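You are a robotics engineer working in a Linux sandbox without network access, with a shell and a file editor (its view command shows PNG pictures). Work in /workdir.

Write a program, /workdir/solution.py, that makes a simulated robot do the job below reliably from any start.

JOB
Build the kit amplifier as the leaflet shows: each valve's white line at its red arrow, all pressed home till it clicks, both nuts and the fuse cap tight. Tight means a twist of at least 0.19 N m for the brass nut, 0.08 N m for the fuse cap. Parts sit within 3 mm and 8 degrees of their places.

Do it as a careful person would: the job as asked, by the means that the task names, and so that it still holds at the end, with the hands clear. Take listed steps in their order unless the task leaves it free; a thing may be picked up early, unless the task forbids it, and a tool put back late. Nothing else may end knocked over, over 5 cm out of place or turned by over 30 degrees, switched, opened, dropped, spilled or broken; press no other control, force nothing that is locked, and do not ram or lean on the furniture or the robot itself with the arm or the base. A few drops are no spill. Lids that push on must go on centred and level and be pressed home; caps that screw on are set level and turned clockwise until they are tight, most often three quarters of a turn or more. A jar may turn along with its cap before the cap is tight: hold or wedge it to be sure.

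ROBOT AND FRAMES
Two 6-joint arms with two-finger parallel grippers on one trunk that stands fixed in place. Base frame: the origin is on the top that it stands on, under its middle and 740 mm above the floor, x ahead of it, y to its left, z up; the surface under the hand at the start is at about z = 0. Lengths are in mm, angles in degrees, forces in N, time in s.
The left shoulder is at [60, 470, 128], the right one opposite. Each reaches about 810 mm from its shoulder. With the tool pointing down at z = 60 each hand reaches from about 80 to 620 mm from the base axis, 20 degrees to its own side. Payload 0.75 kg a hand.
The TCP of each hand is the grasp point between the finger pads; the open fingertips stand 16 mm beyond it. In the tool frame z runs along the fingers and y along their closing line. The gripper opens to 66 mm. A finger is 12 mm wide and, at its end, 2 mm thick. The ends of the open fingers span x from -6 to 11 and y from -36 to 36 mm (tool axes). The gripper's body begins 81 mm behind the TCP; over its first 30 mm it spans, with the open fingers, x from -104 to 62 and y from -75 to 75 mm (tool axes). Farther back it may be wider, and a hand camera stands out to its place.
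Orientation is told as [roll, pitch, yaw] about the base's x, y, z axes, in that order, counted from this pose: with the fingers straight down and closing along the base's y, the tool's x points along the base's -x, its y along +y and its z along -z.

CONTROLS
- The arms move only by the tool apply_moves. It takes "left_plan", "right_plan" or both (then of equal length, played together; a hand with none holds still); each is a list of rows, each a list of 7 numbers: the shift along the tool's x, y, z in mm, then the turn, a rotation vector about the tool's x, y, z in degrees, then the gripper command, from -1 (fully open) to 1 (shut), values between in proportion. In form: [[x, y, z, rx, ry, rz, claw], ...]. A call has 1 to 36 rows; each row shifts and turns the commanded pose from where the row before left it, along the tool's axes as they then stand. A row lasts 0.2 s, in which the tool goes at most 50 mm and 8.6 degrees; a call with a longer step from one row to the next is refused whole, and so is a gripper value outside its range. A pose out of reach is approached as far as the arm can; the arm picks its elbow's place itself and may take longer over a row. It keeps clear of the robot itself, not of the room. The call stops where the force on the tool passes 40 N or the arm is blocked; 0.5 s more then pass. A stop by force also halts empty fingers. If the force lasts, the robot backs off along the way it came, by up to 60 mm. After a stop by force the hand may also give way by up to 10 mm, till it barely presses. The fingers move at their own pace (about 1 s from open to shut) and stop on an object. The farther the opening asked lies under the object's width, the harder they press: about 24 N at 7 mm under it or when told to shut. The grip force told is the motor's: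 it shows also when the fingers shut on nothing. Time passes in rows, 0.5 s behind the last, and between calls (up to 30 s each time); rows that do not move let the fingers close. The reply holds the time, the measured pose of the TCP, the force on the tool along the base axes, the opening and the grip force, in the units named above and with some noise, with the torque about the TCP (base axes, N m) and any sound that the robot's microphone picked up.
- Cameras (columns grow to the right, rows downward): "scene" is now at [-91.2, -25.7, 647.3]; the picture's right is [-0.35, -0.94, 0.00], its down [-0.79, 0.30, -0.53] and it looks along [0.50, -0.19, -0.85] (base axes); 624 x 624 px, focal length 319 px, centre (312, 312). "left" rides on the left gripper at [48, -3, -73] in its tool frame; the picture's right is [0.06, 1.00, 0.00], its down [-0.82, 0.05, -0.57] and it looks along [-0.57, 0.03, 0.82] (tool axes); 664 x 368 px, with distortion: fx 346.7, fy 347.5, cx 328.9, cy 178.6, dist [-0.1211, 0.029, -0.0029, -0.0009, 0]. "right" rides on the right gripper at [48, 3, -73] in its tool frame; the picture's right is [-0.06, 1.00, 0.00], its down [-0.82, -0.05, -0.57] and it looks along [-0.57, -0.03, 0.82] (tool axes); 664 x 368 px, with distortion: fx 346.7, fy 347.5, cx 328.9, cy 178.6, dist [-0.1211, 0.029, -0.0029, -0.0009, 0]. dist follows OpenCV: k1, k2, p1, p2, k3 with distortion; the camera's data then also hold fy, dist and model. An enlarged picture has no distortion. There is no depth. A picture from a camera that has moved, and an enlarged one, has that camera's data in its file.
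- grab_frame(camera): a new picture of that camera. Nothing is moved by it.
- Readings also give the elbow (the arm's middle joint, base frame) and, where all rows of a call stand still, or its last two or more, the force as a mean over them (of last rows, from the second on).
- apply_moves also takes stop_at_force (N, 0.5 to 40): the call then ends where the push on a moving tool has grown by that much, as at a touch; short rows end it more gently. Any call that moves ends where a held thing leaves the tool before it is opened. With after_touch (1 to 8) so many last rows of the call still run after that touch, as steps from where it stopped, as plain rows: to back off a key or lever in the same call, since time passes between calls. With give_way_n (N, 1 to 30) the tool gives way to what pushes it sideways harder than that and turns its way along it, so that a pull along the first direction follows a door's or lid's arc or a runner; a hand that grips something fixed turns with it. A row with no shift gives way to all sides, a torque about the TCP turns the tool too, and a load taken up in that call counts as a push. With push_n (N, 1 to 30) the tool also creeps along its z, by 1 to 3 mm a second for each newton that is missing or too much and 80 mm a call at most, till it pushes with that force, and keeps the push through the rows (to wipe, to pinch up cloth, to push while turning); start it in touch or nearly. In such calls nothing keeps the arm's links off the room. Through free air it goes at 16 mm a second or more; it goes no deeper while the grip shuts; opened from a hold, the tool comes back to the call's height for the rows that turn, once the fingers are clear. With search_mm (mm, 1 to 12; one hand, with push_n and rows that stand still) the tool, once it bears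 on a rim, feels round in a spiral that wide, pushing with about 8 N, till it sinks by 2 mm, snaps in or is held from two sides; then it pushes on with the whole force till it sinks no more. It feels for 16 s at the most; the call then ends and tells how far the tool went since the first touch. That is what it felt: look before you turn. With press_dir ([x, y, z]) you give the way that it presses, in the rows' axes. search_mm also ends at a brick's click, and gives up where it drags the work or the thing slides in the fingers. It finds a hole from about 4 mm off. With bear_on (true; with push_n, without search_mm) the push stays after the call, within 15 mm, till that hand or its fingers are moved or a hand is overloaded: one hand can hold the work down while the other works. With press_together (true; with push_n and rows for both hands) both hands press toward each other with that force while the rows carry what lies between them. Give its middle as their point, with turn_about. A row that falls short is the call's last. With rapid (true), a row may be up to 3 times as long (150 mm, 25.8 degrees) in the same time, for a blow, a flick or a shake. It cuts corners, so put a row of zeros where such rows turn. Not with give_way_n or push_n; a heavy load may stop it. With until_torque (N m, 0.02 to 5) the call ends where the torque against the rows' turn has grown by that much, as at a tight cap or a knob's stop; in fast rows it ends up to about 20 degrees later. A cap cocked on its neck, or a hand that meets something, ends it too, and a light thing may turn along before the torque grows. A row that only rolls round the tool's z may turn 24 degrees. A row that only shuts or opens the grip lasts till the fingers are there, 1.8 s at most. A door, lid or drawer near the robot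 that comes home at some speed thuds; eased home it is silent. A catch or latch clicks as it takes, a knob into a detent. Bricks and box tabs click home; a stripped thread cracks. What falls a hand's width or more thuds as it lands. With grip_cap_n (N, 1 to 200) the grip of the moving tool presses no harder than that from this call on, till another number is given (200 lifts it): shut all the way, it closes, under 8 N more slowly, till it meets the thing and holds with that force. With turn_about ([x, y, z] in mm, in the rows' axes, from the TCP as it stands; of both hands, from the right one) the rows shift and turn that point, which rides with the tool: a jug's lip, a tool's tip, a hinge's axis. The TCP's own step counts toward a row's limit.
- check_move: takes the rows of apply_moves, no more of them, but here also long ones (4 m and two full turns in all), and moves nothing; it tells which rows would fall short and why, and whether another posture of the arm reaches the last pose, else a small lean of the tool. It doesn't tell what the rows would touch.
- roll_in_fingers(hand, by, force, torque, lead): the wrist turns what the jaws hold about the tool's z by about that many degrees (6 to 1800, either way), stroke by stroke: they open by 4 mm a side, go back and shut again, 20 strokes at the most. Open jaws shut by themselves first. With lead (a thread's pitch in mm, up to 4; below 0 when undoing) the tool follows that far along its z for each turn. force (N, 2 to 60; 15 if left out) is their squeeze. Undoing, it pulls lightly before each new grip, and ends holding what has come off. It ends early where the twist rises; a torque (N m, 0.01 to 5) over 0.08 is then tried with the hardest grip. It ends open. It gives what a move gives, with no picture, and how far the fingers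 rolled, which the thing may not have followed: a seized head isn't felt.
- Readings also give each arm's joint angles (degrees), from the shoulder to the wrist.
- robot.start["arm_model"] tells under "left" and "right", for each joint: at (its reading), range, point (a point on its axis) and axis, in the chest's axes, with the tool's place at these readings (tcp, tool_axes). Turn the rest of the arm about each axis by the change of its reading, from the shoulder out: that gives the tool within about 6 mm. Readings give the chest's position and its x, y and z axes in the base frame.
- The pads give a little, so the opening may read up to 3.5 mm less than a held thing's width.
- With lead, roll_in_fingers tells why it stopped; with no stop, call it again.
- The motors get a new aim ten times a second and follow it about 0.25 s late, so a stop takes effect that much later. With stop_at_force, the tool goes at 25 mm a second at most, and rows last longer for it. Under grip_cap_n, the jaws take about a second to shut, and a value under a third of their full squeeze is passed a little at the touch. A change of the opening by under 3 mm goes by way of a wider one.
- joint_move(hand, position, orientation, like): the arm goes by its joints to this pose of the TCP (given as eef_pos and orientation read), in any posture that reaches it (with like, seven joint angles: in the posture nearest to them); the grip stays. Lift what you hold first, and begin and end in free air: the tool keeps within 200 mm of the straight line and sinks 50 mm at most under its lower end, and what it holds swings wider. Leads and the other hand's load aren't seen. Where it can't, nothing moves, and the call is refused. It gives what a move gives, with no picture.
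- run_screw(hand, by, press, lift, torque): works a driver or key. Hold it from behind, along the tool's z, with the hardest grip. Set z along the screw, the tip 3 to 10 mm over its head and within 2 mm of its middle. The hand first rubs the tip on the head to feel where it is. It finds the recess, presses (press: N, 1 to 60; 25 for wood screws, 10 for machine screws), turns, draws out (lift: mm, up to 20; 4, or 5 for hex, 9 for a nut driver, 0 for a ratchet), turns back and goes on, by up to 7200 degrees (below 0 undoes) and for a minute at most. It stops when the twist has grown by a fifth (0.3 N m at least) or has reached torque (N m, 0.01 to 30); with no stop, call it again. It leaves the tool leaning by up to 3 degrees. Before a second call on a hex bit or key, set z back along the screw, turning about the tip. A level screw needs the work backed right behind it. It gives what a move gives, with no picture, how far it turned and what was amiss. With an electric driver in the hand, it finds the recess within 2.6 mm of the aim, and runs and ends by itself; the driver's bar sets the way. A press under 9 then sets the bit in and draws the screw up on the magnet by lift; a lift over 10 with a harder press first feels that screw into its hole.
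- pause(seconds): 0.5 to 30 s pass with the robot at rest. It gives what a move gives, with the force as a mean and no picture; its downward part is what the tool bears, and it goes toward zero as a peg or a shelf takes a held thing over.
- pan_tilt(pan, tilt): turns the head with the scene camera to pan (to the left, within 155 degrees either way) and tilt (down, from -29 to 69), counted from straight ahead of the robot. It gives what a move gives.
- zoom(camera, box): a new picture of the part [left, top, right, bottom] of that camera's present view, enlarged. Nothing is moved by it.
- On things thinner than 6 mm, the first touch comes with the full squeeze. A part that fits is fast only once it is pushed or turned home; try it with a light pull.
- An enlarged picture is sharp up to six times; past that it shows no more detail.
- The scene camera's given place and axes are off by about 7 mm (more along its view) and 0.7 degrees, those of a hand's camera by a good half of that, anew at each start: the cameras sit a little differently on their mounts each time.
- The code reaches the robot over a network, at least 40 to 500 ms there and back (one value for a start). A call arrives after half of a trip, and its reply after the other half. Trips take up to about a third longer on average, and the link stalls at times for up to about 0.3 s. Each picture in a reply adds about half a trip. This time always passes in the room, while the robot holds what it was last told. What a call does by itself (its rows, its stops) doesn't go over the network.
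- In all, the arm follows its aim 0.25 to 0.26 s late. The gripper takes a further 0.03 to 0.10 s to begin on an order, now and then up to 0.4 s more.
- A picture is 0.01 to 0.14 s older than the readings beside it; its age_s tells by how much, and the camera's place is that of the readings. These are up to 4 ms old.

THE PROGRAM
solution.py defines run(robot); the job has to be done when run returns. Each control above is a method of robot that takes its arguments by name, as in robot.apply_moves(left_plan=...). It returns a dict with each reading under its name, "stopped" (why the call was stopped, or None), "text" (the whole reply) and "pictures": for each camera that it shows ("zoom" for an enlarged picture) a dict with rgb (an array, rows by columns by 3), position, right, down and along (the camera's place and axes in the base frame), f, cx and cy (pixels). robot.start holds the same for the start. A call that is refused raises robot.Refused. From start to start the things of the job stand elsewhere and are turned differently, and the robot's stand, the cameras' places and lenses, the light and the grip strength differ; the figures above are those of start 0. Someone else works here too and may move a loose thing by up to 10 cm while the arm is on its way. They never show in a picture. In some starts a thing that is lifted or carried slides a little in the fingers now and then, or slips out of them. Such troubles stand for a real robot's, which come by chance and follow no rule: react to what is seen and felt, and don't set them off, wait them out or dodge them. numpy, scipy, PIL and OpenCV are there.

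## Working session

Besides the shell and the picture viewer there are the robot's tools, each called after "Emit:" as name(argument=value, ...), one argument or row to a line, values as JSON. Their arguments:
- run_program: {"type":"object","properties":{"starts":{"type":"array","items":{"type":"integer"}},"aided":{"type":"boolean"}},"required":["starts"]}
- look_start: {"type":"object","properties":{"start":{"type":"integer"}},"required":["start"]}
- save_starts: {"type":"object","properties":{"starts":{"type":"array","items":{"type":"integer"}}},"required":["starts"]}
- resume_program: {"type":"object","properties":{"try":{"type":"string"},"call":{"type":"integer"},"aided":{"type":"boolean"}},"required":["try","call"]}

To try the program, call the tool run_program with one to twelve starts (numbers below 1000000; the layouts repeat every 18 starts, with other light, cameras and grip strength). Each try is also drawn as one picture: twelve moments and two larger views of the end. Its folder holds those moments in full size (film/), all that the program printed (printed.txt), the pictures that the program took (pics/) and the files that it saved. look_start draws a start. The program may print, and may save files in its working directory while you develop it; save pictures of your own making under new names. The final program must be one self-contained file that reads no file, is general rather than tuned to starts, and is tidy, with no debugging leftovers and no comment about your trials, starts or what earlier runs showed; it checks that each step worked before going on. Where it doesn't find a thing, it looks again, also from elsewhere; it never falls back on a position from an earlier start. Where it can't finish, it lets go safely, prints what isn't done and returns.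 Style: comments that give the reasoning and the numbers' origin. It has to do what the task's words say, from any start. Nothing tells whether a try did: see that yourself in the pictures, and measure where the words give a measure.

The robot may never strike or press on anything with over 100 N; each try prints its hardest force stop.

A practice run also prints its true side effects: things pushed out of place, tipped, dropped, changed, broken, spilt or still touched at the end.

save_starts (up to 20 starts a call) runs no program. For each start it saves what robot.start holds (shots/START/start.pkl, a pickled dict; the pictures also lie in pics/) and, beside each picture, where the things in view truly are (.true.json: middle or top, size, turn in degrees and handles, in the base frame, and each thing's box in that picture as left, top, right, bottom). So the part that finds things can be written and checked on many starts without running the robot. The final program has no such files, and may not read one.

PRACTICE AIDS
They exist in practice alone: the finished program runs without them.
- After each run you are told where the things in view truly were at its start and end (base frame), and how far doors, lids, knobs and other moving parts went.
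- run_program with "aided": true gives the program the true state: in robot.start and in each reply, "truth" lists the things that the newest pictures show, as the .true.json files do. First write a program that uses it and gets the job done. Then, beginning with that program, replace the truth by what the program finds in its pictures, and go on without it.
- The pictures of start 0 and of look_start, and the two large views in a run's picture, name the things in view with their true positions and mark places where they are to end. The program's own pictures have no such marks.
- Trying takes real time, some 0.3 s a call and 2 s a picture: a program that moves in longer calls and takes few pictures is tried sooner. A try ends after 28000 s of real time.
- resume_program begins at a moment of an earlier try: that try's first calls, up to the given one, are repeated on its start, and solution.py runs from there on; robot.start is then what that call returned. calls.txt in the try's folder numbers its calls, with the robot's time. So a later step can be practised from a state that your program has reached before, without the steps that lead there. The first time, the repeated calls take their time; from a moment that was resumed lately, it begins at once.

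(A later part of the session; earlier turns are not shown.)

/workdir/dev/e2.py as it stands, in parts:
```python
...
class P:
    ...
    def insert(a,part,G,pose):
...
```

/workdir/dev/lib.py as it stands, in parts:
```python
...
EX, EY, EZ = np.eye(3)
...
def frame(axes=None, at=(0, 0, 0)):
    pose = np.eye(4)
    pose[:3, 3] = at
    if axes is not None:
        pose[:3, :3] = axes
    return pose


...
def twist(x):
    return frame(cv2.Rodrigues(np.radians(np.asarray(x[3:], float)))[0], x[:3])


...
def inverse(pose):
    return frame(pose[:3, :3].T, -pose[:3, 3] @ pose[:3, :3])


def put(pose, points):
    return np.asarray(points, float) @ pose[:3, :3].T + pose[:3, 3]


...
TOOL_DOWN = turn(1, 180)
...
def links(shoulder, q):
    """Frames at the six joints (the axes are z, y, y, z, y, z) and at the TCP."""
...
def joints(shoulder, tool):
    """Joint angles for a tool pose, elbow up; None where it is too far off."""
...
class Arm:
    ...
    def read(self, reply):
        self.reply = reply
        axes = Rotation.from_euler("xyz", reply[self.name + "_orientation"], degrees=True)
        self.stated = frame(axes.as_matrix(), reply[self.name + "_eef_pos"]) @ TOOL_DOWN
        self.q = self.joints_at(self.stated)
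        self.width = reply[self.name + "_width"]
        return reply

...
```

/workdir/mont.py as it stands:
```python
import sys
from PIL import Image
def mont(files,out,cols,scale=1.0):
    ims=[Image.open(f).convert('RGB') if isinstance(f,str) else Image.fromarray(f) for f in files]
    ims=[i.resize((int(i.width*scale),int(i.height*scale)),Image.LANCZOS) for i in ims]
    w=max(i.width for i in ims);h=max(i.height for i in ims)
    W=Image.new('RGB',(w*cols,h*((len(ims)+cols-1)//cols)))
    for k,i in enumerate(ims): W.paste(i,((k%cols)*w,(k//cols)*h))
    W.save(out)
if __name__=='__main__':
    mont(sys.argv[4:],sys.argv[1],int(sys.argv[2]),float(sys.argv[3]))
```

View /workdir/start0/pics/000_scene.png

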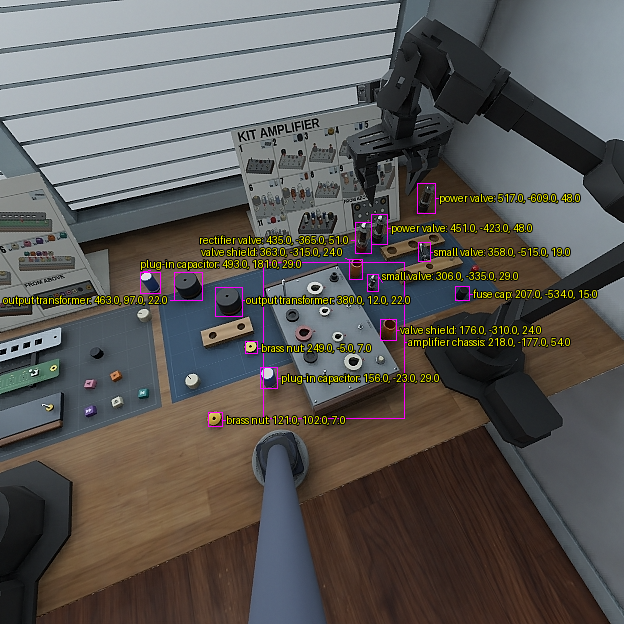

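```bash
cd /workdir && ls runs/009_start10 runs/009_start10/pics | head -40; ls runs/005_start0; du -sh runs/*; ls shots/0/pics; cat shots/0/pics/000_scene.true.json | head -c 2500; df -h /workdir; free -m
```

```text
runs/009_start10:
calls.pkl
calls.txt
film
film.png
pics
pics.pkl
printed.txt
solution.py

runs/009_start10/pics:
000_left.json
000_left.png
000_right.json
000_right.png
000_scene.json
000_scene.png
007_scene.json
007_scene.png
008_zoom.json
008_zoom.png
011_left.json
011_left.png
013_left.json
013_left.png
016_left.json
016_left.png
018_left.json
018_left.png
021_left.json
021_left.png
025_right.json
025_right.png
027_right.json
027_right.png
030_right.json
030_right.png
032_right.json
032_right.png
035_right.json
calls.txt
film
film.png
log.pkl
pics
printed.txt
solution.py
9.5M	runs/002_start0
10M	runs/003_start0
40M	runs/004_start4
26M	runs/005_start0
27M	runs/005_start1
26M	runs/005_start2
26M	runs/005_start3
26M	runs/005_start4
26M	runs/005_start5
18M	runs/006_start12
18M	runs/007_start16
18M	runs/007_start6
18M	runs/007_start7
1.2M	runs/008_start13
169M	runs/009_start10
180M	runs/009_start13
166M	runs/009_start14
52M	runs/009_start9
000_left.json
000_left.png
000_left.true.json
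000_right.json
000_right.png
000_right.true.json
000_scene.json
000_scene.png
000_scene.true.json
{"time_s": 0.0, "things": [{"name": "amplifier chassis", "centre": [218.0, -177.0, 54.0], "size": [324.0, 194.0, 108.0], "yaw": 2.0, "tilt": 0, "foot_top_z": [0.0, 108.0], "box": [263, 262, 404, 418]}, {"name": "output transformer", "centre": [380.0, 12.0, 22.0], "size": [52.0, 52.0, 44.0], "yaw": -87.0, "tilt": 0, "foot_top_z": [0.0, 44.0], "box": [215, 287, 242, 316]}, {"name": "output transformer", "centre": [463.0, 97.0, 22.0], "size": [52.0, 52.0, 44.0], "yaw": 137.0, "tilt": 0, "foot_top_z": [0.0, 44.0], "box": [174, 272, 202, 300]}, {"name": "fuse", "centre": [310.0, -571.0, 20.0], "size": [6.0, 6.0, 32.0], "yaw": -90.0, "tilt": 0, "foot_top_z": [4.0, 36.0]}, {"name": "brass nut", "centre": [249.0, -5.0, 7.0], "size": [24.0, 24.0, 13.0], "yaw": 37.0, "tilt": 0, "foot_top_z": [0.0, 13.0], "box": [245, 341, 257, 353]}, {"name": "brass nut", "centre": [121.0, 102.0, 7.0], "size": [24.0, 24.0, 13.0], "yaw": 0.0, "tilt": 0, "foot_top_z": [0.0, 13.0], "box": [208, 412, 222, 426]}, {"name": "plug-in capacitor", "centre": [493.0, 181.0, 29.0], "size": [28.0, 28.0, 58.0], "yaw": -6.0, "tilt": 0, "foot_top_z": [0.0, 58.0], "box": [140, 272, 160, 293]}, {"name": "plug-in capacitor", "centre": [156.0, -23.0, 29.0], "size": [28.0, 28.0, 58.0], "yaw": -178.0, "tilt": 0, "foot_top_z": [0.0, 58.0], "box": [260, 367, 277, 388]}, {"name": "rectifier valve", "centre": [435.0, -365.0, 51.0], "size": [37.0, 37.0, 102.0], "yaw": 53.0, "tilt": 0, "foot_top_z": [0.0, 102.0], "box": [355, 222, 371, 253]}, {"name": "small valve", "centre": [306.0, -335.0, 29.0], "size": [21.0, 21.0, 57.0], "yaw": 123.0, "tilt": 0, "foot_top_z": [0.0, 57.0], "box": [367, 274, 378, 291]}, {"name": "small valve",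 "centre": [358.0, -515.0, 19.0], "size": [21.0, 21.0, 57.0], "yaw": -20.0, "tilt": 63, "foot_top_z": [-5.0, 43.0], "box": [418, 242, 430, 261]}, {"name": "valve shield", "centre": [363.0, -315.0, 24.0], "size": [27.0, 27.0, 48.0], "yaw": 83.0, "tilt": 0, "foot_top_z": [0.0, 48.0], "box": [349, 259, 362, 279]}, {"name": "valve shield", "centre": [176.0, -310.0, 24.0], "size": [27.0, 27.0, 48.0], "yaw": 86.0, "tilt": 0, "foot_top_z": [0.0, 48.0], "box": [380, 319, 396, 340]}, {"name": "power valve", "centre": [451.0, -423.0, 48.0], "size": [32.0, 32.0, 95.0], "yaw": 0.0, "tilt": 0, "foot_top_z": [0.0, 95.0], "box": [371, 214, 387, 244]}, {"name": "power valve", "centre": [517.0, -609.0, 48.0], "size": [32.0, 32.0, 95.0], "yaw": 44.0, "tilt": 0, "foot_top_z": [0.0, 95.0], "box": [417, 183Filesystem      Size  Used Avail Use% Mounted on
/dev/vda        252G  2.5G   79G   3% /
               total        used        free      shared  buff/cache   available
Mem:            3987         347        3379          13         481        3639
Swap:              0           0           0
```

```bash
cd /workdir && cat dev/x0.py && python3 - <<'E'
import pickle
L=pickle.load(open('runs/005_start0/log.pkl','rb'))
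print(len(L))
for e in L:
    print(type(e), [ (k, type(v).__name__) for k,v in (e.items() if isinstance(e,dict) else enumerate(e))])
    break
for e in L:
    print(e[0], e[1] if len(str(e[1]))<120 else '...')
E
```

```text
import numpy as np, pickle, os, sys, time
from scipy.spatial.transform import Rotation as Rot
R0=np.diag([-1.,1,-1])
np.set_printoptions(precision=1,suppress=True,linewidth=200)
def pose(r,h):
    return np.array(r[h+'_eef_pos']), Rot.from_euler('xyz',r[h+'_orientation'],degrees=True).as_matrix()@R0
def ori(yaw,pitch=0,roll=0):
    return Rot.from_euler('xyz',[roll,pitch,yaw],degrees=True).as_matrix()@R0
class X:
    def __init__(s,robot):
        s.robot=robot; s.r=robot.start; s.cmd={h:pose(s.r,h) for h in ('left','right')}; s.claw={'left':-1,'right':-1}; s.log=[]
    def go(s,h,p,R=None,claw=None,step=40,hold=0,show=True,**kw):
        p0,Rc=s.cmd[h]; p=np.array(p,float); R=Rc if R is None else R
        if claw is not None: s.claw[h]=claw
        rv=Rot.from_matrix(Rc.T@R).as_rotvec(degrees=True)
        n=int(max(1,np.ceil(np.linalg.norm(p-p0)/step),np.ceil(np.linalg.norm(rv)/8)))
        rows=[];Ri=Rc
        for i in range(n):
            rows.append([*map(float,Ri.T@(p-p0)/n),*map(float,rv/n),s.claw[h]]); Ri=Ri@Rot.from_rotvec(rv/n,degrees=True).as_matrix()
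        rows+=[[0,0,0,0,0,0,s.claw[h]]]*hold
        s.r=s.robot.apply_moves(**{h+'_plan':rows},**kw); s.cmd[h]=(p,R)
        if show: s.show(h)
        return s.r
    def show(s,h):
        p,R=s.cmd[h]; pm,Rm=pose(s.r,h)
        print(f"t{s.r['t']} cmd",p,'err',pm-p,Rot.from_matrix(Rm@R.T).as_rotvec(degrees=True),'F',s.r[h+'_wrist_force'],s.r[h+'_moment'],'w',s.r[h+'_width'],s.r[h+'_gripper_force'],s.r['stopped'] or '',flush=True)
    def pic(s,cam,box=None,tag=''):
        r=s.robot.grab_frame(camera=cam) if box is None else s.robot.zoom(camera=cam,box=[float(b) for b in box])
        p=list(r['pictures'].values())[0]
        s.log.append(dict(cam=cam,pic=p,r={k:v for k,v in s.r.items() if k!='pictures'},cmd=dict(s.cmd),truth=r.get('truth'),tag=tag))
        return p
    def save(s): pickle.dump(s.log,open('log.pkl','wb'))
14
<class 'dict'> [('cam', 'str'), ('pic', 'dict'), ('r', 'dict'), ('cmd', 'dict'), ('truth', 'list'), ('tag', 'str')]Traceback (most recent call last):
  File "<stdin>", line 8, in <module>
KeyError: 0
```

```bash
cd /workdir && python3 - <<'E'
import pickle, numpy as np
from mont import mont
L=pickle.load(open('runs/005_start0/log.pkl','rb'))
for e in L:
    p=e['pic']; print(e['cam'],e['tag'],p['rgb'].shape,round(p['f']),round(p['cx']),round(p['cy']),np.round(p['along'],2),e['r']['head pan, tilt'])
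mont([e['pic']['rgb'] for e in L[:9]],'tmp/a.png',3,1.0)
E
cat runs/005_start0/solution.py | tail -25
```

```text
scene  (624, 624, 3) 319 312 312 [ 0.5   0.   -0.87] [-20.5, 57.7]
scene tile (624, 624, 3) 1302 1248 583 [ 0.5   0.   -0.87] [-20.5, 57.7]
scene tile (624, 624, 3) 1302 624 583 [ 0.5   0.   -0.87] [-20.5, 57.7]
scene tile (624, 624, 3) 1302 0 583 [ 0.5   0.   -0.87] [-20.5, 57.7]
scene tile (624, 624, 3) 1302 -624 583 [ 0.5   0.   -0.87] [-20.5, 57.7]
scene tile (624, 624, 3) 1302 1248 -41 [ 0.5   0.   -0.87] [-20.5, 57.7]
scene tile (624, 624, 3) 1302 624 -41 [ 0.5   0.   -0.87] [-20.5, 57.7]
scene tile (624, 624, 3) 1302 0 -41 [ 0.5   0.   -0.87] [-20.5, 57.7]
scene tile (624, 624, 3) 1302 -624 -41 [ 0.5   0.   -0.87] [-20.5, 57.7]
scene {'name': 'rectifier valve', 'centre': [435.0, -365.0, 51.0], 'size': [37.0, 37.0, 102.0], 'yaw': 53.0, 'tilt': 0, 'foot_top_z': [0.0, 102.0]} (624, 624, 3) 2214 -729 764 [ 0.5   0.   -0.87] [-20.5, 57.7]
scene {'name': 'small valve', 'centre': [306.0, -335.0, 29.0], 'size': [21.0, 21.0, 57.0], 'yaw': 123.0, 'tilt': 0, 'foot_top_z': [0.0, 57.0]} (624, 624, 3) 2214 -703 420 [ 0.5   0.   -0.87] [-20.5, 57.7]
scene {'name': 'small valve', 'centre': [358.0, -515.0, 19.0], 'size': [21.0, 21.0, 57.0], 'yaw': -20.0, 'tilt': 63, 'foot_top_z': [-5.0, 43.0]} (624, 624, 3) 2214 -1178 531 [ 0.5   0.   -0.87] [-20.5, 57.7]
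scene {'name': 'power valve', 'centre': [451.0, -423.0, 48.0], 'size': [32.0, 32.0, 95.0], 'yaw': 0.0, 'tilt': 0, 'foot_top_z': [0.0, 95.0]} (624, 624, 3) 2214 -878 792 [ 0.5   0.   -0.87] [-20.5, 57.7]
scene {'name': 'power valve', 'centre': [517.0, -609.0, 48.0], 'size': [32.0, 32.0, 95.0], 'yaw': 44.0, 'tilt': 0, 'foot_top_z': [0.0, 95.0]} (624, 624, 3) 2214 -1333 928 [ 0.5   0.   -0.87] [-20.5, 57.7]
        print(f"t{s.r['t']} cmd",p,'err',pm-p,Rot.from_matrix(Rm@R.T).as_rotvec(degrees=True),'F',s.r[h+'_wrist_force'],s.r[h+'_moment'],'w',s.r[h+'_width'],s.r[h+'_gripper_force'],s.r['stopped'] or '',flush=True)
    def pic(s,cam,box=None,tag=''):
        r=s.robot.grab_frame(camera=cam) if box is None else s.robot.zoom(camera=cam,box=[float(b) for b in box])
        p=list(r['pictures'].values())[0]
        s.log.append(dict(cam=cam,pic=p,r={k:v for k,v in s.r.items() if k!='pictures'},cmd=dict(s.cmd),truth=r.get('truth'),tag=tag))
        return p
    def save(s): pickle.dump(s.log,open('log.pkl','wb'))
def run(robot):
    x=X(robot); T=time.time(); print(time.strftime('%X'))
    for h,y in (('left',470),('right',-470)):
        p=x.cmd[h][0].copy(); p[2]=max(p[2],260)
        x.go(h,p,show=False); x.go(h,[300,y,280],ori(0),show=False)
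    robot.pan_tilt(pan=0,tilt=60)
    p=x.pic('scene'); f=p['f']
    w=int(.48*f)
    for j in (-1,0):
        for i in (-2,-1,0,1):
            x.pic('scene',[312+i*w,322+j*w,312+(i+1)*w,322+(j+1)*w],tag='tile')
    def px(P):
        d=np.array(P)-p['position']
        return p['cx']+p['f']*d@p['right']/(d@p['along']), p['cy']+p['f']*d@p['down']/(d@p['along'])
    for t in x.log[0]['truth']:
        if t['name'].endswith('valve'):
            u,v=px(t['centre']); u=min(u,624-45); x.pic('scene',[u-45,v-45,u+45,v+45],tag=t)
    x.save(); print('real',time.time()-T,time.strftime('%X'))
```

View /workdir/tmp/a.png

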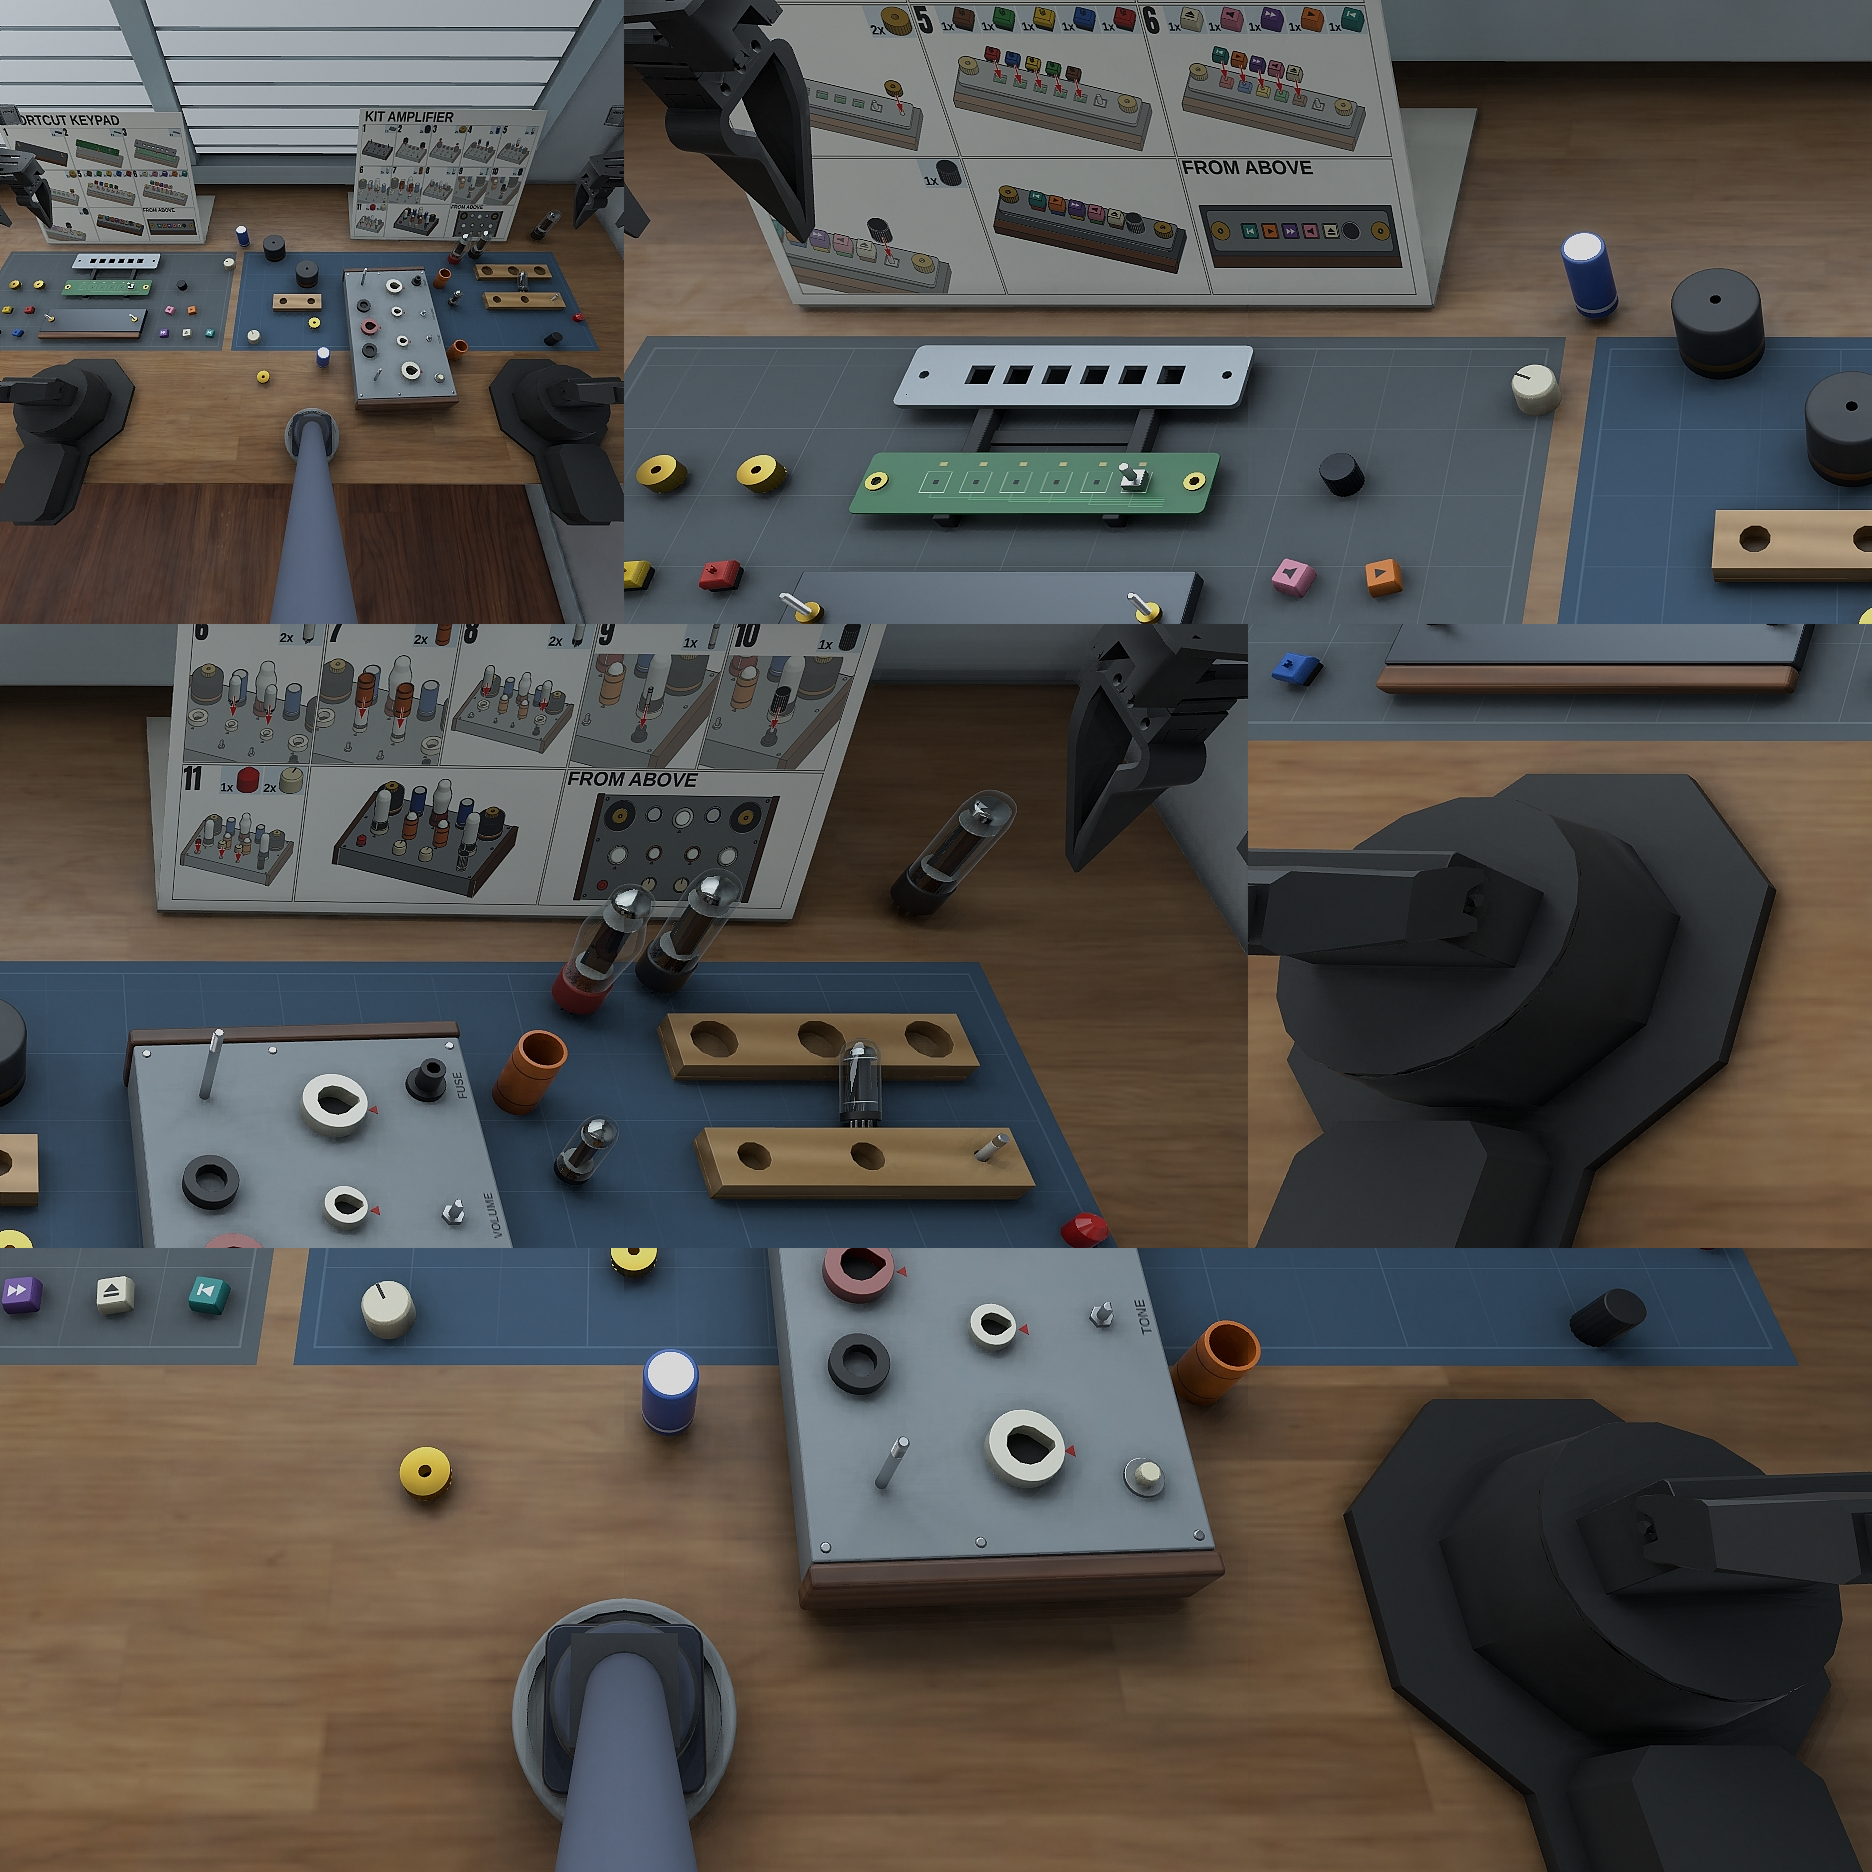

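```bash
cd /workdir && cat > dev/jm.py <<'E'
import os; os.environ['OPENBLAS_NUM_THREADS']='1'
import pickle, sys, numpy as np
sys.path.insert(0,'/workdir/dev')
from lib import *
np.set_printoptions(precision=2,suppress=True,linewidth=200)
def stated(r,n): return frame(Rotation.from_euler('xyz',r[n+'_orientation'],degrees=True).as_matrix(),r[n+'_eef_pos'])@TOOL_DOWN
def load(run):
    L=pickle.load(open(run+'/calls.pkl','rb')); last={}; out=[]
    for e in L:
        r=e['r']
        if 'left_eef_pos' not in r: continue
        for n in('left','right'):
            S=np.array([60,470 if n=='left' else -470,127.7]); q=joints(S,stated(r,n))
            rows=e['kw'].get(n+'_plan')
            if rows and n in last and e['cmd'][n][1] and not r['stopped'] and len(e['kw'])==1 and q is not None and last[n][0] is not None and 'short' not in r['text'] and len(rows)<36:
                c=e['cmd'][n][0]; cs=[c]
                for row in rows[::-1]: c=c@inverse(twist(row[:6])); cs.append(c)
                qs=[joints(S,c) for c in cs[::-1]]
                if all(x is not None for x in qs): out.append(dict(n=e['n'],arm=n,q0=last[n][0],q1=q,c=np.array(qs),dt=r['t']-last[n][1],w=r[n+'_width'],claw=rows[0][6],F=r[n+'_wrist_force']))
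            last[n]=(q,r['t'])
    return out
if __name__=='__main__':
    D=load(sys.argv[1]); k=0
    for d in D:
        if len(d['c'])==4 and abs(d['c'][1]-d['q0']).max()<4:
            k+=1
            if 30<k<62: print(d['n'],d['arm'][0],'%.1f'%d['dt'],'lead-q0',d['c'][1]-d['q0'],'rest-q0',d['c'][3]-d['q0'],'moved',d['q1']-d['q0'])
E
python3 dev/jm.py runs/009_start10
```

```text
128 l 1.4 lead-q0 [-0.26 -0.66 -0.76 -0.06  0.88  0.26] rest-q0 [-0.11 -1.24 -1.26  0.01  0.73  0.09] moved [-0.07 -0.03  0.64 -0.03 -0.   -0.07]
129 l 1.2 lead-q0 [-0.17 -0.47 -2.5   0.02  1.01  0.42] rest-q0 [-0.07 -1.16 -2.    0.04  0.86  0.23] moved [-0.   -0.02 -0.37 -0.02  0.79  0.09]
130 l 1.3 lead-q0 [-0.2  -0.35 -2.04  0.1  -0.35  0.32] rest-q0 [-0.1  -1.08 -1.63  0.06 -0.2   0.17] moved [ 0.    0.07 -0.2   0.02 -0.28  0.01]
147 l 1.6 lead-q0 [ 0.2   1.55  1.2  -0.33 -3.09 -0.29] rest-q0 [ 0.06  1.09  0.7  -0.18 -2.94 -0.09] moved [-0.06  1.74  1.03 -0.02 -2.88 -0.22]
149 l 1.3 lead-q0 [ 0.28 -1.2   0.56 -0.55 -0.38  0.01] rest-q0 [ 0.14 -0.72  0.06 -0.4  -0.23  0.08] moved [-0.04 -0.01  0.37 -0.27 -0.34 -0.05]
150 l 1.3 lead-q0 [ 0.41 -1.25  0.5  -0.22  0.02  0.23] rest-q0 [ 0.26 -0.77  0.   -0.15  0.1   0.14] moved [ 0.11 -0.12  0.51  0.03 -0.2  -0.  ]
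151 l 1.3 lead-q0 [ 0.27 -0.63  0.   -0.31  0.52  0.25] rest-q0 [ 0.17 -0.65 -0.46 -0.2   0.37  0.16] moved [ 0.17 -0.07  0.1  -0.03  0.68 -0.01]
152 l 1.3 lead-q0 [-0.21 -0.12 -0.55 -0.25 -0.71  0.31] rest-q0 [-0.07 -0.54 -0.56 -0.19 -0.56  0.19] moved [ 0.03  0.02 -0.05 -0.   -0.77  0.23]
153 l 1.2 lead-q0 [-0.32 -0.19 -0.12 -0.26  0.49 -0.34] rest-q0 [-0.17 -0.54 -0.48 -0.2   0.34 -0.14] moved [-0.21  0.03  0.02 -0.32  0.48  0.01]
159 l 1.3 lead-q0 [-0.38 -1.73  0.04  0.07 -0.59 -0.24] rest-q0 [-0.23 -1.19 -0.44 -0.06 -0.44 -0.07] moved [-0.13 -0.05  0.06  0.17 -0.39 -0.2 ]
167 r 1.7 lead-q0 [-0.36  0.36  1.42  0.26 -2.32 -0.31] rest-q0 [-0.21 -0.34  0.92  0.12 -2.17 -0.12] moved [-0.11  0.82  1.39  0.2  -1.88 -0.25]
174 r 1.3 lead-q0 [-0.3  -0.07 -0.47 -0.31 -0.43  0.22] rest-q0 [-0.17 -0.59 -0.68 -0.17 -0.29  0.08] moved [ 0.03  0.03  0.07 -0.29 -0.32  0.2 ]
175 r 1.3 lead-q0 [-0.4  -0.04 -1.06  0.36  0.29 -0.39] rest-q0 [-0.26 -0.55 -0.77  0.21  0.14 -0.2 ] moved [ 0.02  0.07 -0.07  0.2   0.21  0.07]
176 r 1.3 lead-q0 [-0.48 -0.2  -0.45 -0.05 -0.08 -0.58] rest-q0 [-0.34 -0.6  -0.68  0.01 -0.07 -0.38] moved [-0.16  0.17 -0.01 -0.12  0.04 -0.13]
177 r 1.3 lead-q0 [-0.07 -1.32 -0.37  0.31 -0.22 -0.48] rest-q0 [-0.15 -0.82 -0.65  0.17 -0.13 -0.29] moved [-0.01 -0.03  0.    0.3   0.06 -0.5 ]
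197 l 1.3 lead-q0 [ 0.36 -0.53  0.18 -0.3  -0.45  0.82] rest-q0 [ 0.21 -0.41 -0.3  -0.2  -0.31  0.62] moved [ 0.01  0.    0.07 -0.   -0.07  0.01]
207 l 1.2 lead-q0 [-0.61 -2.32  0.47  0.14 -0.6  -0.49] rest-q0 [-0.46 -1.62 -0.03 -0.   -0.45 -0.29] moved [-0.26  0.03 -0.07  0.15 -0.16 -0.42]
208 l 1.6 lead-q0 [-0.32 -2.53  0.73 -0.27 -0.39  0.35] rest-q0 [-0.22 -1.82  0.23 -0.17 -0.31  0.17] moved [-0.01 -0.03  0.11 -0.23 -0.1   0.29]
209 l 1.3 lead-q0 [-0.32 -2.66  0.76  0.3  -0.06 -0.42] rest-q0 [-0.23 -1.96  0.26  0.15 -0.18 -0.22] moved [ 0.02 -0.41  0.46  0.13 -0.24 -0.03]
219 r 1.3 lead-q0 [ 0.26 -2.13  0.39 -0.34 -0.67  0.41] rest-q0 [ 0.11 -1.42 -0.11 -0.2  -0.52  0.21] moved [ 0.01  0.05 -0.04 -0.27 -0.44 -0.01]
220 r 1.4 lead-q0 [ 0.35 -2.33  0.64  0.25  0.15  0.56] rest-q0 [ 0.2  -1.62  0.14  0.12 -0.    0.36] moved [-0.01 -0.31  0.48  0.18  0.14  0.33]
221 r 1.3 lead-q0 [ 0.46 -1.03 -0.75 -0.25 -0.09 -0.13] rest-q0 [ 0.31 -1.3  -0.37 -0.11 -0.13  0.01] moved [ 0.29 -0.05 -0.21 -0.17 -0.16  0.04]
222 r 1.2 lead-q0 [-0.15 -0.6   0.41  0.22  0.27 -0.26] rest-q0 [-0.02 -1.21 -0.09  0.09  0.12 -0.08] moved [-0.01  0.05  0.05  0.16  0.42  0.04]
223 r 1.4 lead-q0 [-0.16 -0.93  0.37 -0.24 -0.57 -0.39] rest-q0 [-0.04 -1.24 -0.09 -0.11 -0.42 -0.19] moved [ 0.01  0.04  0.29 -0.1  -0.34 -0.07]
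229 r 1.3 lead-q0 [-0.26  0.05 -2.04  0.28  0.49 -0.13] rest-q0 [-0.12 -0.71 -1.55  0.14  0.34 -0.08] moved [-0.04  0.7  -1.14  0.31  0.5  -0.14]
230 r 1.2 lead-q0 [-0.24 -2.29  0.22 -0.41 -0.39  0.31] rest-q0 [-0.12 -1.53 -0.28 -0.26 -0.25  0.12] moved [-0.01 -0.04  0.28 -0.26  0.09  0.01]
231 r 1.3 lead-q0 [-0.25 -2.35 -0.76  0.16 -0.61  0.35] rest-q0 [-0.14 -1.59 -0.57  0.03 -0.46  0.16] moved [ 0.03 -0.13 -0.09 -0.04 -0.19  0.12]
245 l 1.4 lead-q0 [ 0.28 -1.09 -0.96 -0.17 -0.66  0.19] rest-q0 [ 0.13 -1.78 -0.45 -0.09 -0.51  0.05] moved [ 0.05  0.02 -0.21 -0.06 -0.59  0.05]
246 l 1.2 lead-q0 [ 0.31 -1.17 -0.66  0.05  0.43  0.  ] rest-q0 [ 0.16 -1.77 -0.28 -0.01  0.28  0.01] moved [-0.03  0.05 -0.07  0.1   0.58 -0.14]
247 l 1.3 lead-q0 [ 0.43 -1.73 -0.09 -0.28 -0.53  0.41] rest-q0 [ 0.28 -1.82 -0.2  -0.15 -0.38  0.21] moved [ 0.12 -0.08  0.1  -0.17 -0.13  0.25]
248 l 1.3 lead-q0 [ 0.32 -0.96 -0.79  0.21 -0.35 -0.28] rest-q0 [ 0.19 -1.7  -0.34  0.07 -0.27 -0.09] moved [-0.02 -0.04  0.05  0.12 -0.18 -0.14]
```

```bash
cd /workdir && cat > dev/jm2.py <<'E'
exec(open('/workdir/dev/jm.py').read().split("if __name__")[0])
from scipy.optimize import least_squares
def levers(q):
    F=links(np.zeros(3),q); P=[F[2][:3,3],F[4][:3,3],F[6][:3,3],put(F[6],100*EX)]; P[3]=P[3]-P[2]
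    out=np.zeros((6,4))
    for j,ax in enumerate((2,1,1,2,1,2)):
        a=F[j][:3,ax]; p=F[j][:3,3]
        for k in range(3): out[j,k]=-np.cross(a,P[k]-p)[2]/300
        out[j,3]=-np.cross(a,P[3])[2]/100
    out[2:,0]=0; out[3:,1]=0; out[5,2]=0
    return out
def sim(D,j,x):
    sag=D['lev'][:,j]@x[:4]+x[4]; band=np.abs(x[5]+x[6]*abs(D['lev'][:,j,2])); q=D['q0'][:,j].copy(); dt=0.05
    C=D['C'][:,:,j]
    for k in range(C.shape[1]):
        e=C[:,k]+sag-q; inn=np.clip(e,-band,band); q=q+D['on'][:,k]*((e-inn)*(1-np.exp(-dt/abs(x[7])))+inn*dt*x[8])
    return q
for run in ('009_start10','009_start13','009_start14','009_start9'):
  for arm in('left','right'):
    S=[d for d in load('runs/'+run) if d['arm']==arm and d['dt']<0.2*len(d['c'])+2.5]
    T=np.arange(-3.0,0.001,0.05); C=[];on=[];q0=[]
    for d in S:
        n=len(d['c'])-1; tk=-0.5-0.2*np.arange(n,-1,-1)+0.1
        C.append(np.stack([np.interp(T,tk,d['c'][:,j]) for j in range(6)],1)); on.append(T>-d['dt']); q0.append(d['q0'] if d['dt']<3 else C[-1][0])
    D=dict(C=np.array(C),on=np.array(on),q0=np.array(q0),q1=np.array([d['q1'] for d in S]),lev=np.array([levers(d['q1']) for d in S]))
    print(run,arm,len(S))
    for j in range(6):
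        x0=np.array([0,0,0,0,0,.3,0,.12,.2])
        r=least_squares(lambda x:np.r_[sim(D,j,x)-D['q1'][:,j],(x-x0)*np.array([.1,.1,.1,.1,.3,.1,.2,1,.3])],x0,loss='soft_l1',f_scale=.1)
        print('  ',j,r.x,'res %.2f'%(1.48*np.median(abs(r.fun[:-9]))))
E
time python3 dev/jm2.py
```

```text
009_start10 left 148
   0 [ 0.    0.    0.    0.   -0.07  0.39 -0.    0.01  0.09] res 0.06
   1 [ 0.71  1.13 -0.69  0.16  0.33  0.05  0.51  0.06  0.07] res 0.12
   2 [ 0.    0.95  0.13 -0.24 -0.58  0.47  0.21  0.02  0.34] res 0.18
   3 [ 0.    0.    0.91  0.1  -0.02  0.27  0.13  0.07  0.48] res 0.16
   4 [ 0.    0.    1.24  0.17  0.12  0.17 -0.43  0.11  0.33] res 0.22
   5 [ 0.    0.    0.   -0.21 -0.05  0.39 -0.    0.06  0.29] res 0.16
009_start10 right 195
   0 [ 0.    0.    0.    0.    0.05  0.29 -0.    0.01  0.1 ] res 0.05
   1 [ 0.3   0.43  0.16 -0.07 -0.04 -0.15  0.62  0.05  0.17] res 0.11
   2 [ 0.    0.93 -0.3   0.06  0.02  0.41  0.06  0.09  0.26] res 0.15
   3 [ 0.    0.    0.8  -0.04 -0.03  0.07 -0.16  0.23  0.43] res 0.10
   4 [ 0.    0.    0.37 -0.11 -0.    0.16  0.2   0.08  0.28] res 0.17
   5 [ 0.    0.    0.    0.25  0.01  0.34 -0.    0.04  0.36] res 0.12
009_start13 left 171
   0 [ 0.    0.    0.    0.   -0.03  0.36  0.    0.01  0.13] res 0.08
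   1 [-0.09  1.74 -0.78  0.02 -0.3   0.    0.54  0.06  0.08] res 0.12
   2 [0.   0.51 0.   0.08 0.17 0.29 0.25 0.11 0.16] res 0.22
   3 [ 0.    0.    0.95 -0.06 -0.07  0.38 -0.38  0.01  0.48] res 0.14
   4 [ 0.    0.   -1.19 -0.07 -0.01  0.15  0.16  0.1  -0.12] res 0.23
   5 [ 0.    0.    0.    0.28  0.06  0.25 -0.    0.1   0.21] res 0.13
009_start13 right 204
   0 [0.   0.   0.   0.   0.03 0.31 0.   0.08 0.09] res 0.06
   1 [ 0.26  1.26 -0.33  0.03 -0.38 -0.07  0.55  0.13  0.15] res 0.10
   2 [ 0.    0.14 -0.16 -0.07  0.49  0.45  0.27  0.02  0.29] res 0.23
   3 [ 0.    0.    0.79 -0.06 -0.06  0.22 -0.39  0.09  0.55] res 0.09
   4 [ 0.    0.    0.3  -0.05  0.02  0.24  0.22  0.04 -0.1 ] res 0.24
   5 [0.   0.   0.   1.16 0.   0.5  0.   0.01 0.28] res 0.11
009_start14 left 150
   0 [ 0.    0.    0.    0.   -0.18  0.38  0.    0.01  0.04] res 0.09
   1 [ 0.28  0.08  0.38  0.2   0.32 -0.07  0.04  0.07  0.27] res 0.23
   2 [ 0.    1.47 -1.08 -0.08  0.22  0.65 -0.11  0.01  0.17] res 0.19
   3 [0.   0.   1.1  0.15 0.02 0.23 0.08 0.01 0.18] res 0.13
   4 [ 0.    0.    0.27 -0.1  -0.02  0.21  0.05  0.04  0.13] res 0.24
   5 [ 0.    0.    0.   -0.7  -0.07  0.32  0.    0.01  0.18] res 0.17
009_start14 right 193
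   0 [ 0.    0.    0.    0.   -0.01  0.2   0.    0.13 -0.04] res 0.04
   1 [ 0.42  1.24 -0.63 -0.01 -0.05 -0.04  0.54  0.1   0.17] res 0.10
   2 [ 0.    0.62 -0.02 -0.05 -0.01  0.52  0.01  0.06  0.3 ] res 0.17
   3 [ 0.    0.    0.78 -0.02 -0.05  0.21  0.19  0.08  0.82] res 0.10
   4 [ 0.    0.    0.07 -0.    0.01  0.15  0.14  0.05  0.21] res 0.18
   5 [ 0.    0.    0.   -0.53 -0.01  0.36  0.    0.08  0.14] res 0.08
009_start9 left 48
   0 [ 0.    0.    0.    0.   -0.01  0.26 -0.    0.05  0.08] res 0.06
   1 [ 0.43  1.72 -0.96 -0.11 -0.27  0.33  0.39  0.09  0.28] res 0.15
   2 [ 0.    0.37 -0.46  0.19  0.77  0.33  0.07  0.12  0.28] res 0.21
   3 [ 0.    0.    1.35  0.09 -0.04  0.18  0.05  0.05  0.06] res 0.14
   4 [ 0.    0.    0.08 -0.2   0.02  0.17  0.15  0.07  0.3 ] res 0.13
   5 [ 0.    0.    0.   -0.08  0.04  0.28 -0.    0.1   0.16] res 0.12
009_start9 right 23
   0 [0.   0.   0.   0.   0.1  0.24 0.   0.07 0.14] res 0.06
   1 [ 2.81  0.24 -0.98 -0.19  0.98  0.74  0.13  0.06  0.03] res 0.17
   2 [ 0.   -0.93  2.02  0.35 -0.29  0.92 -0.14  0.06  0.1 ] res 0.12
   3 [ 0.    0.   -0.04 -0.06 -0.13  0.25 -0.    0.12  0.48] res 0.08
   4 [ 0.    0.   -0.37  0.17  0.29  0.27 -0.19  0.07  0.27] res 0.14
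   5 [ 0.    0.    0.    0.39  0.03  0.32 -0.    0.13  0.19] res 0.12
real	1m25.564s
user	1m25.087s
sys	0m0.156s
```

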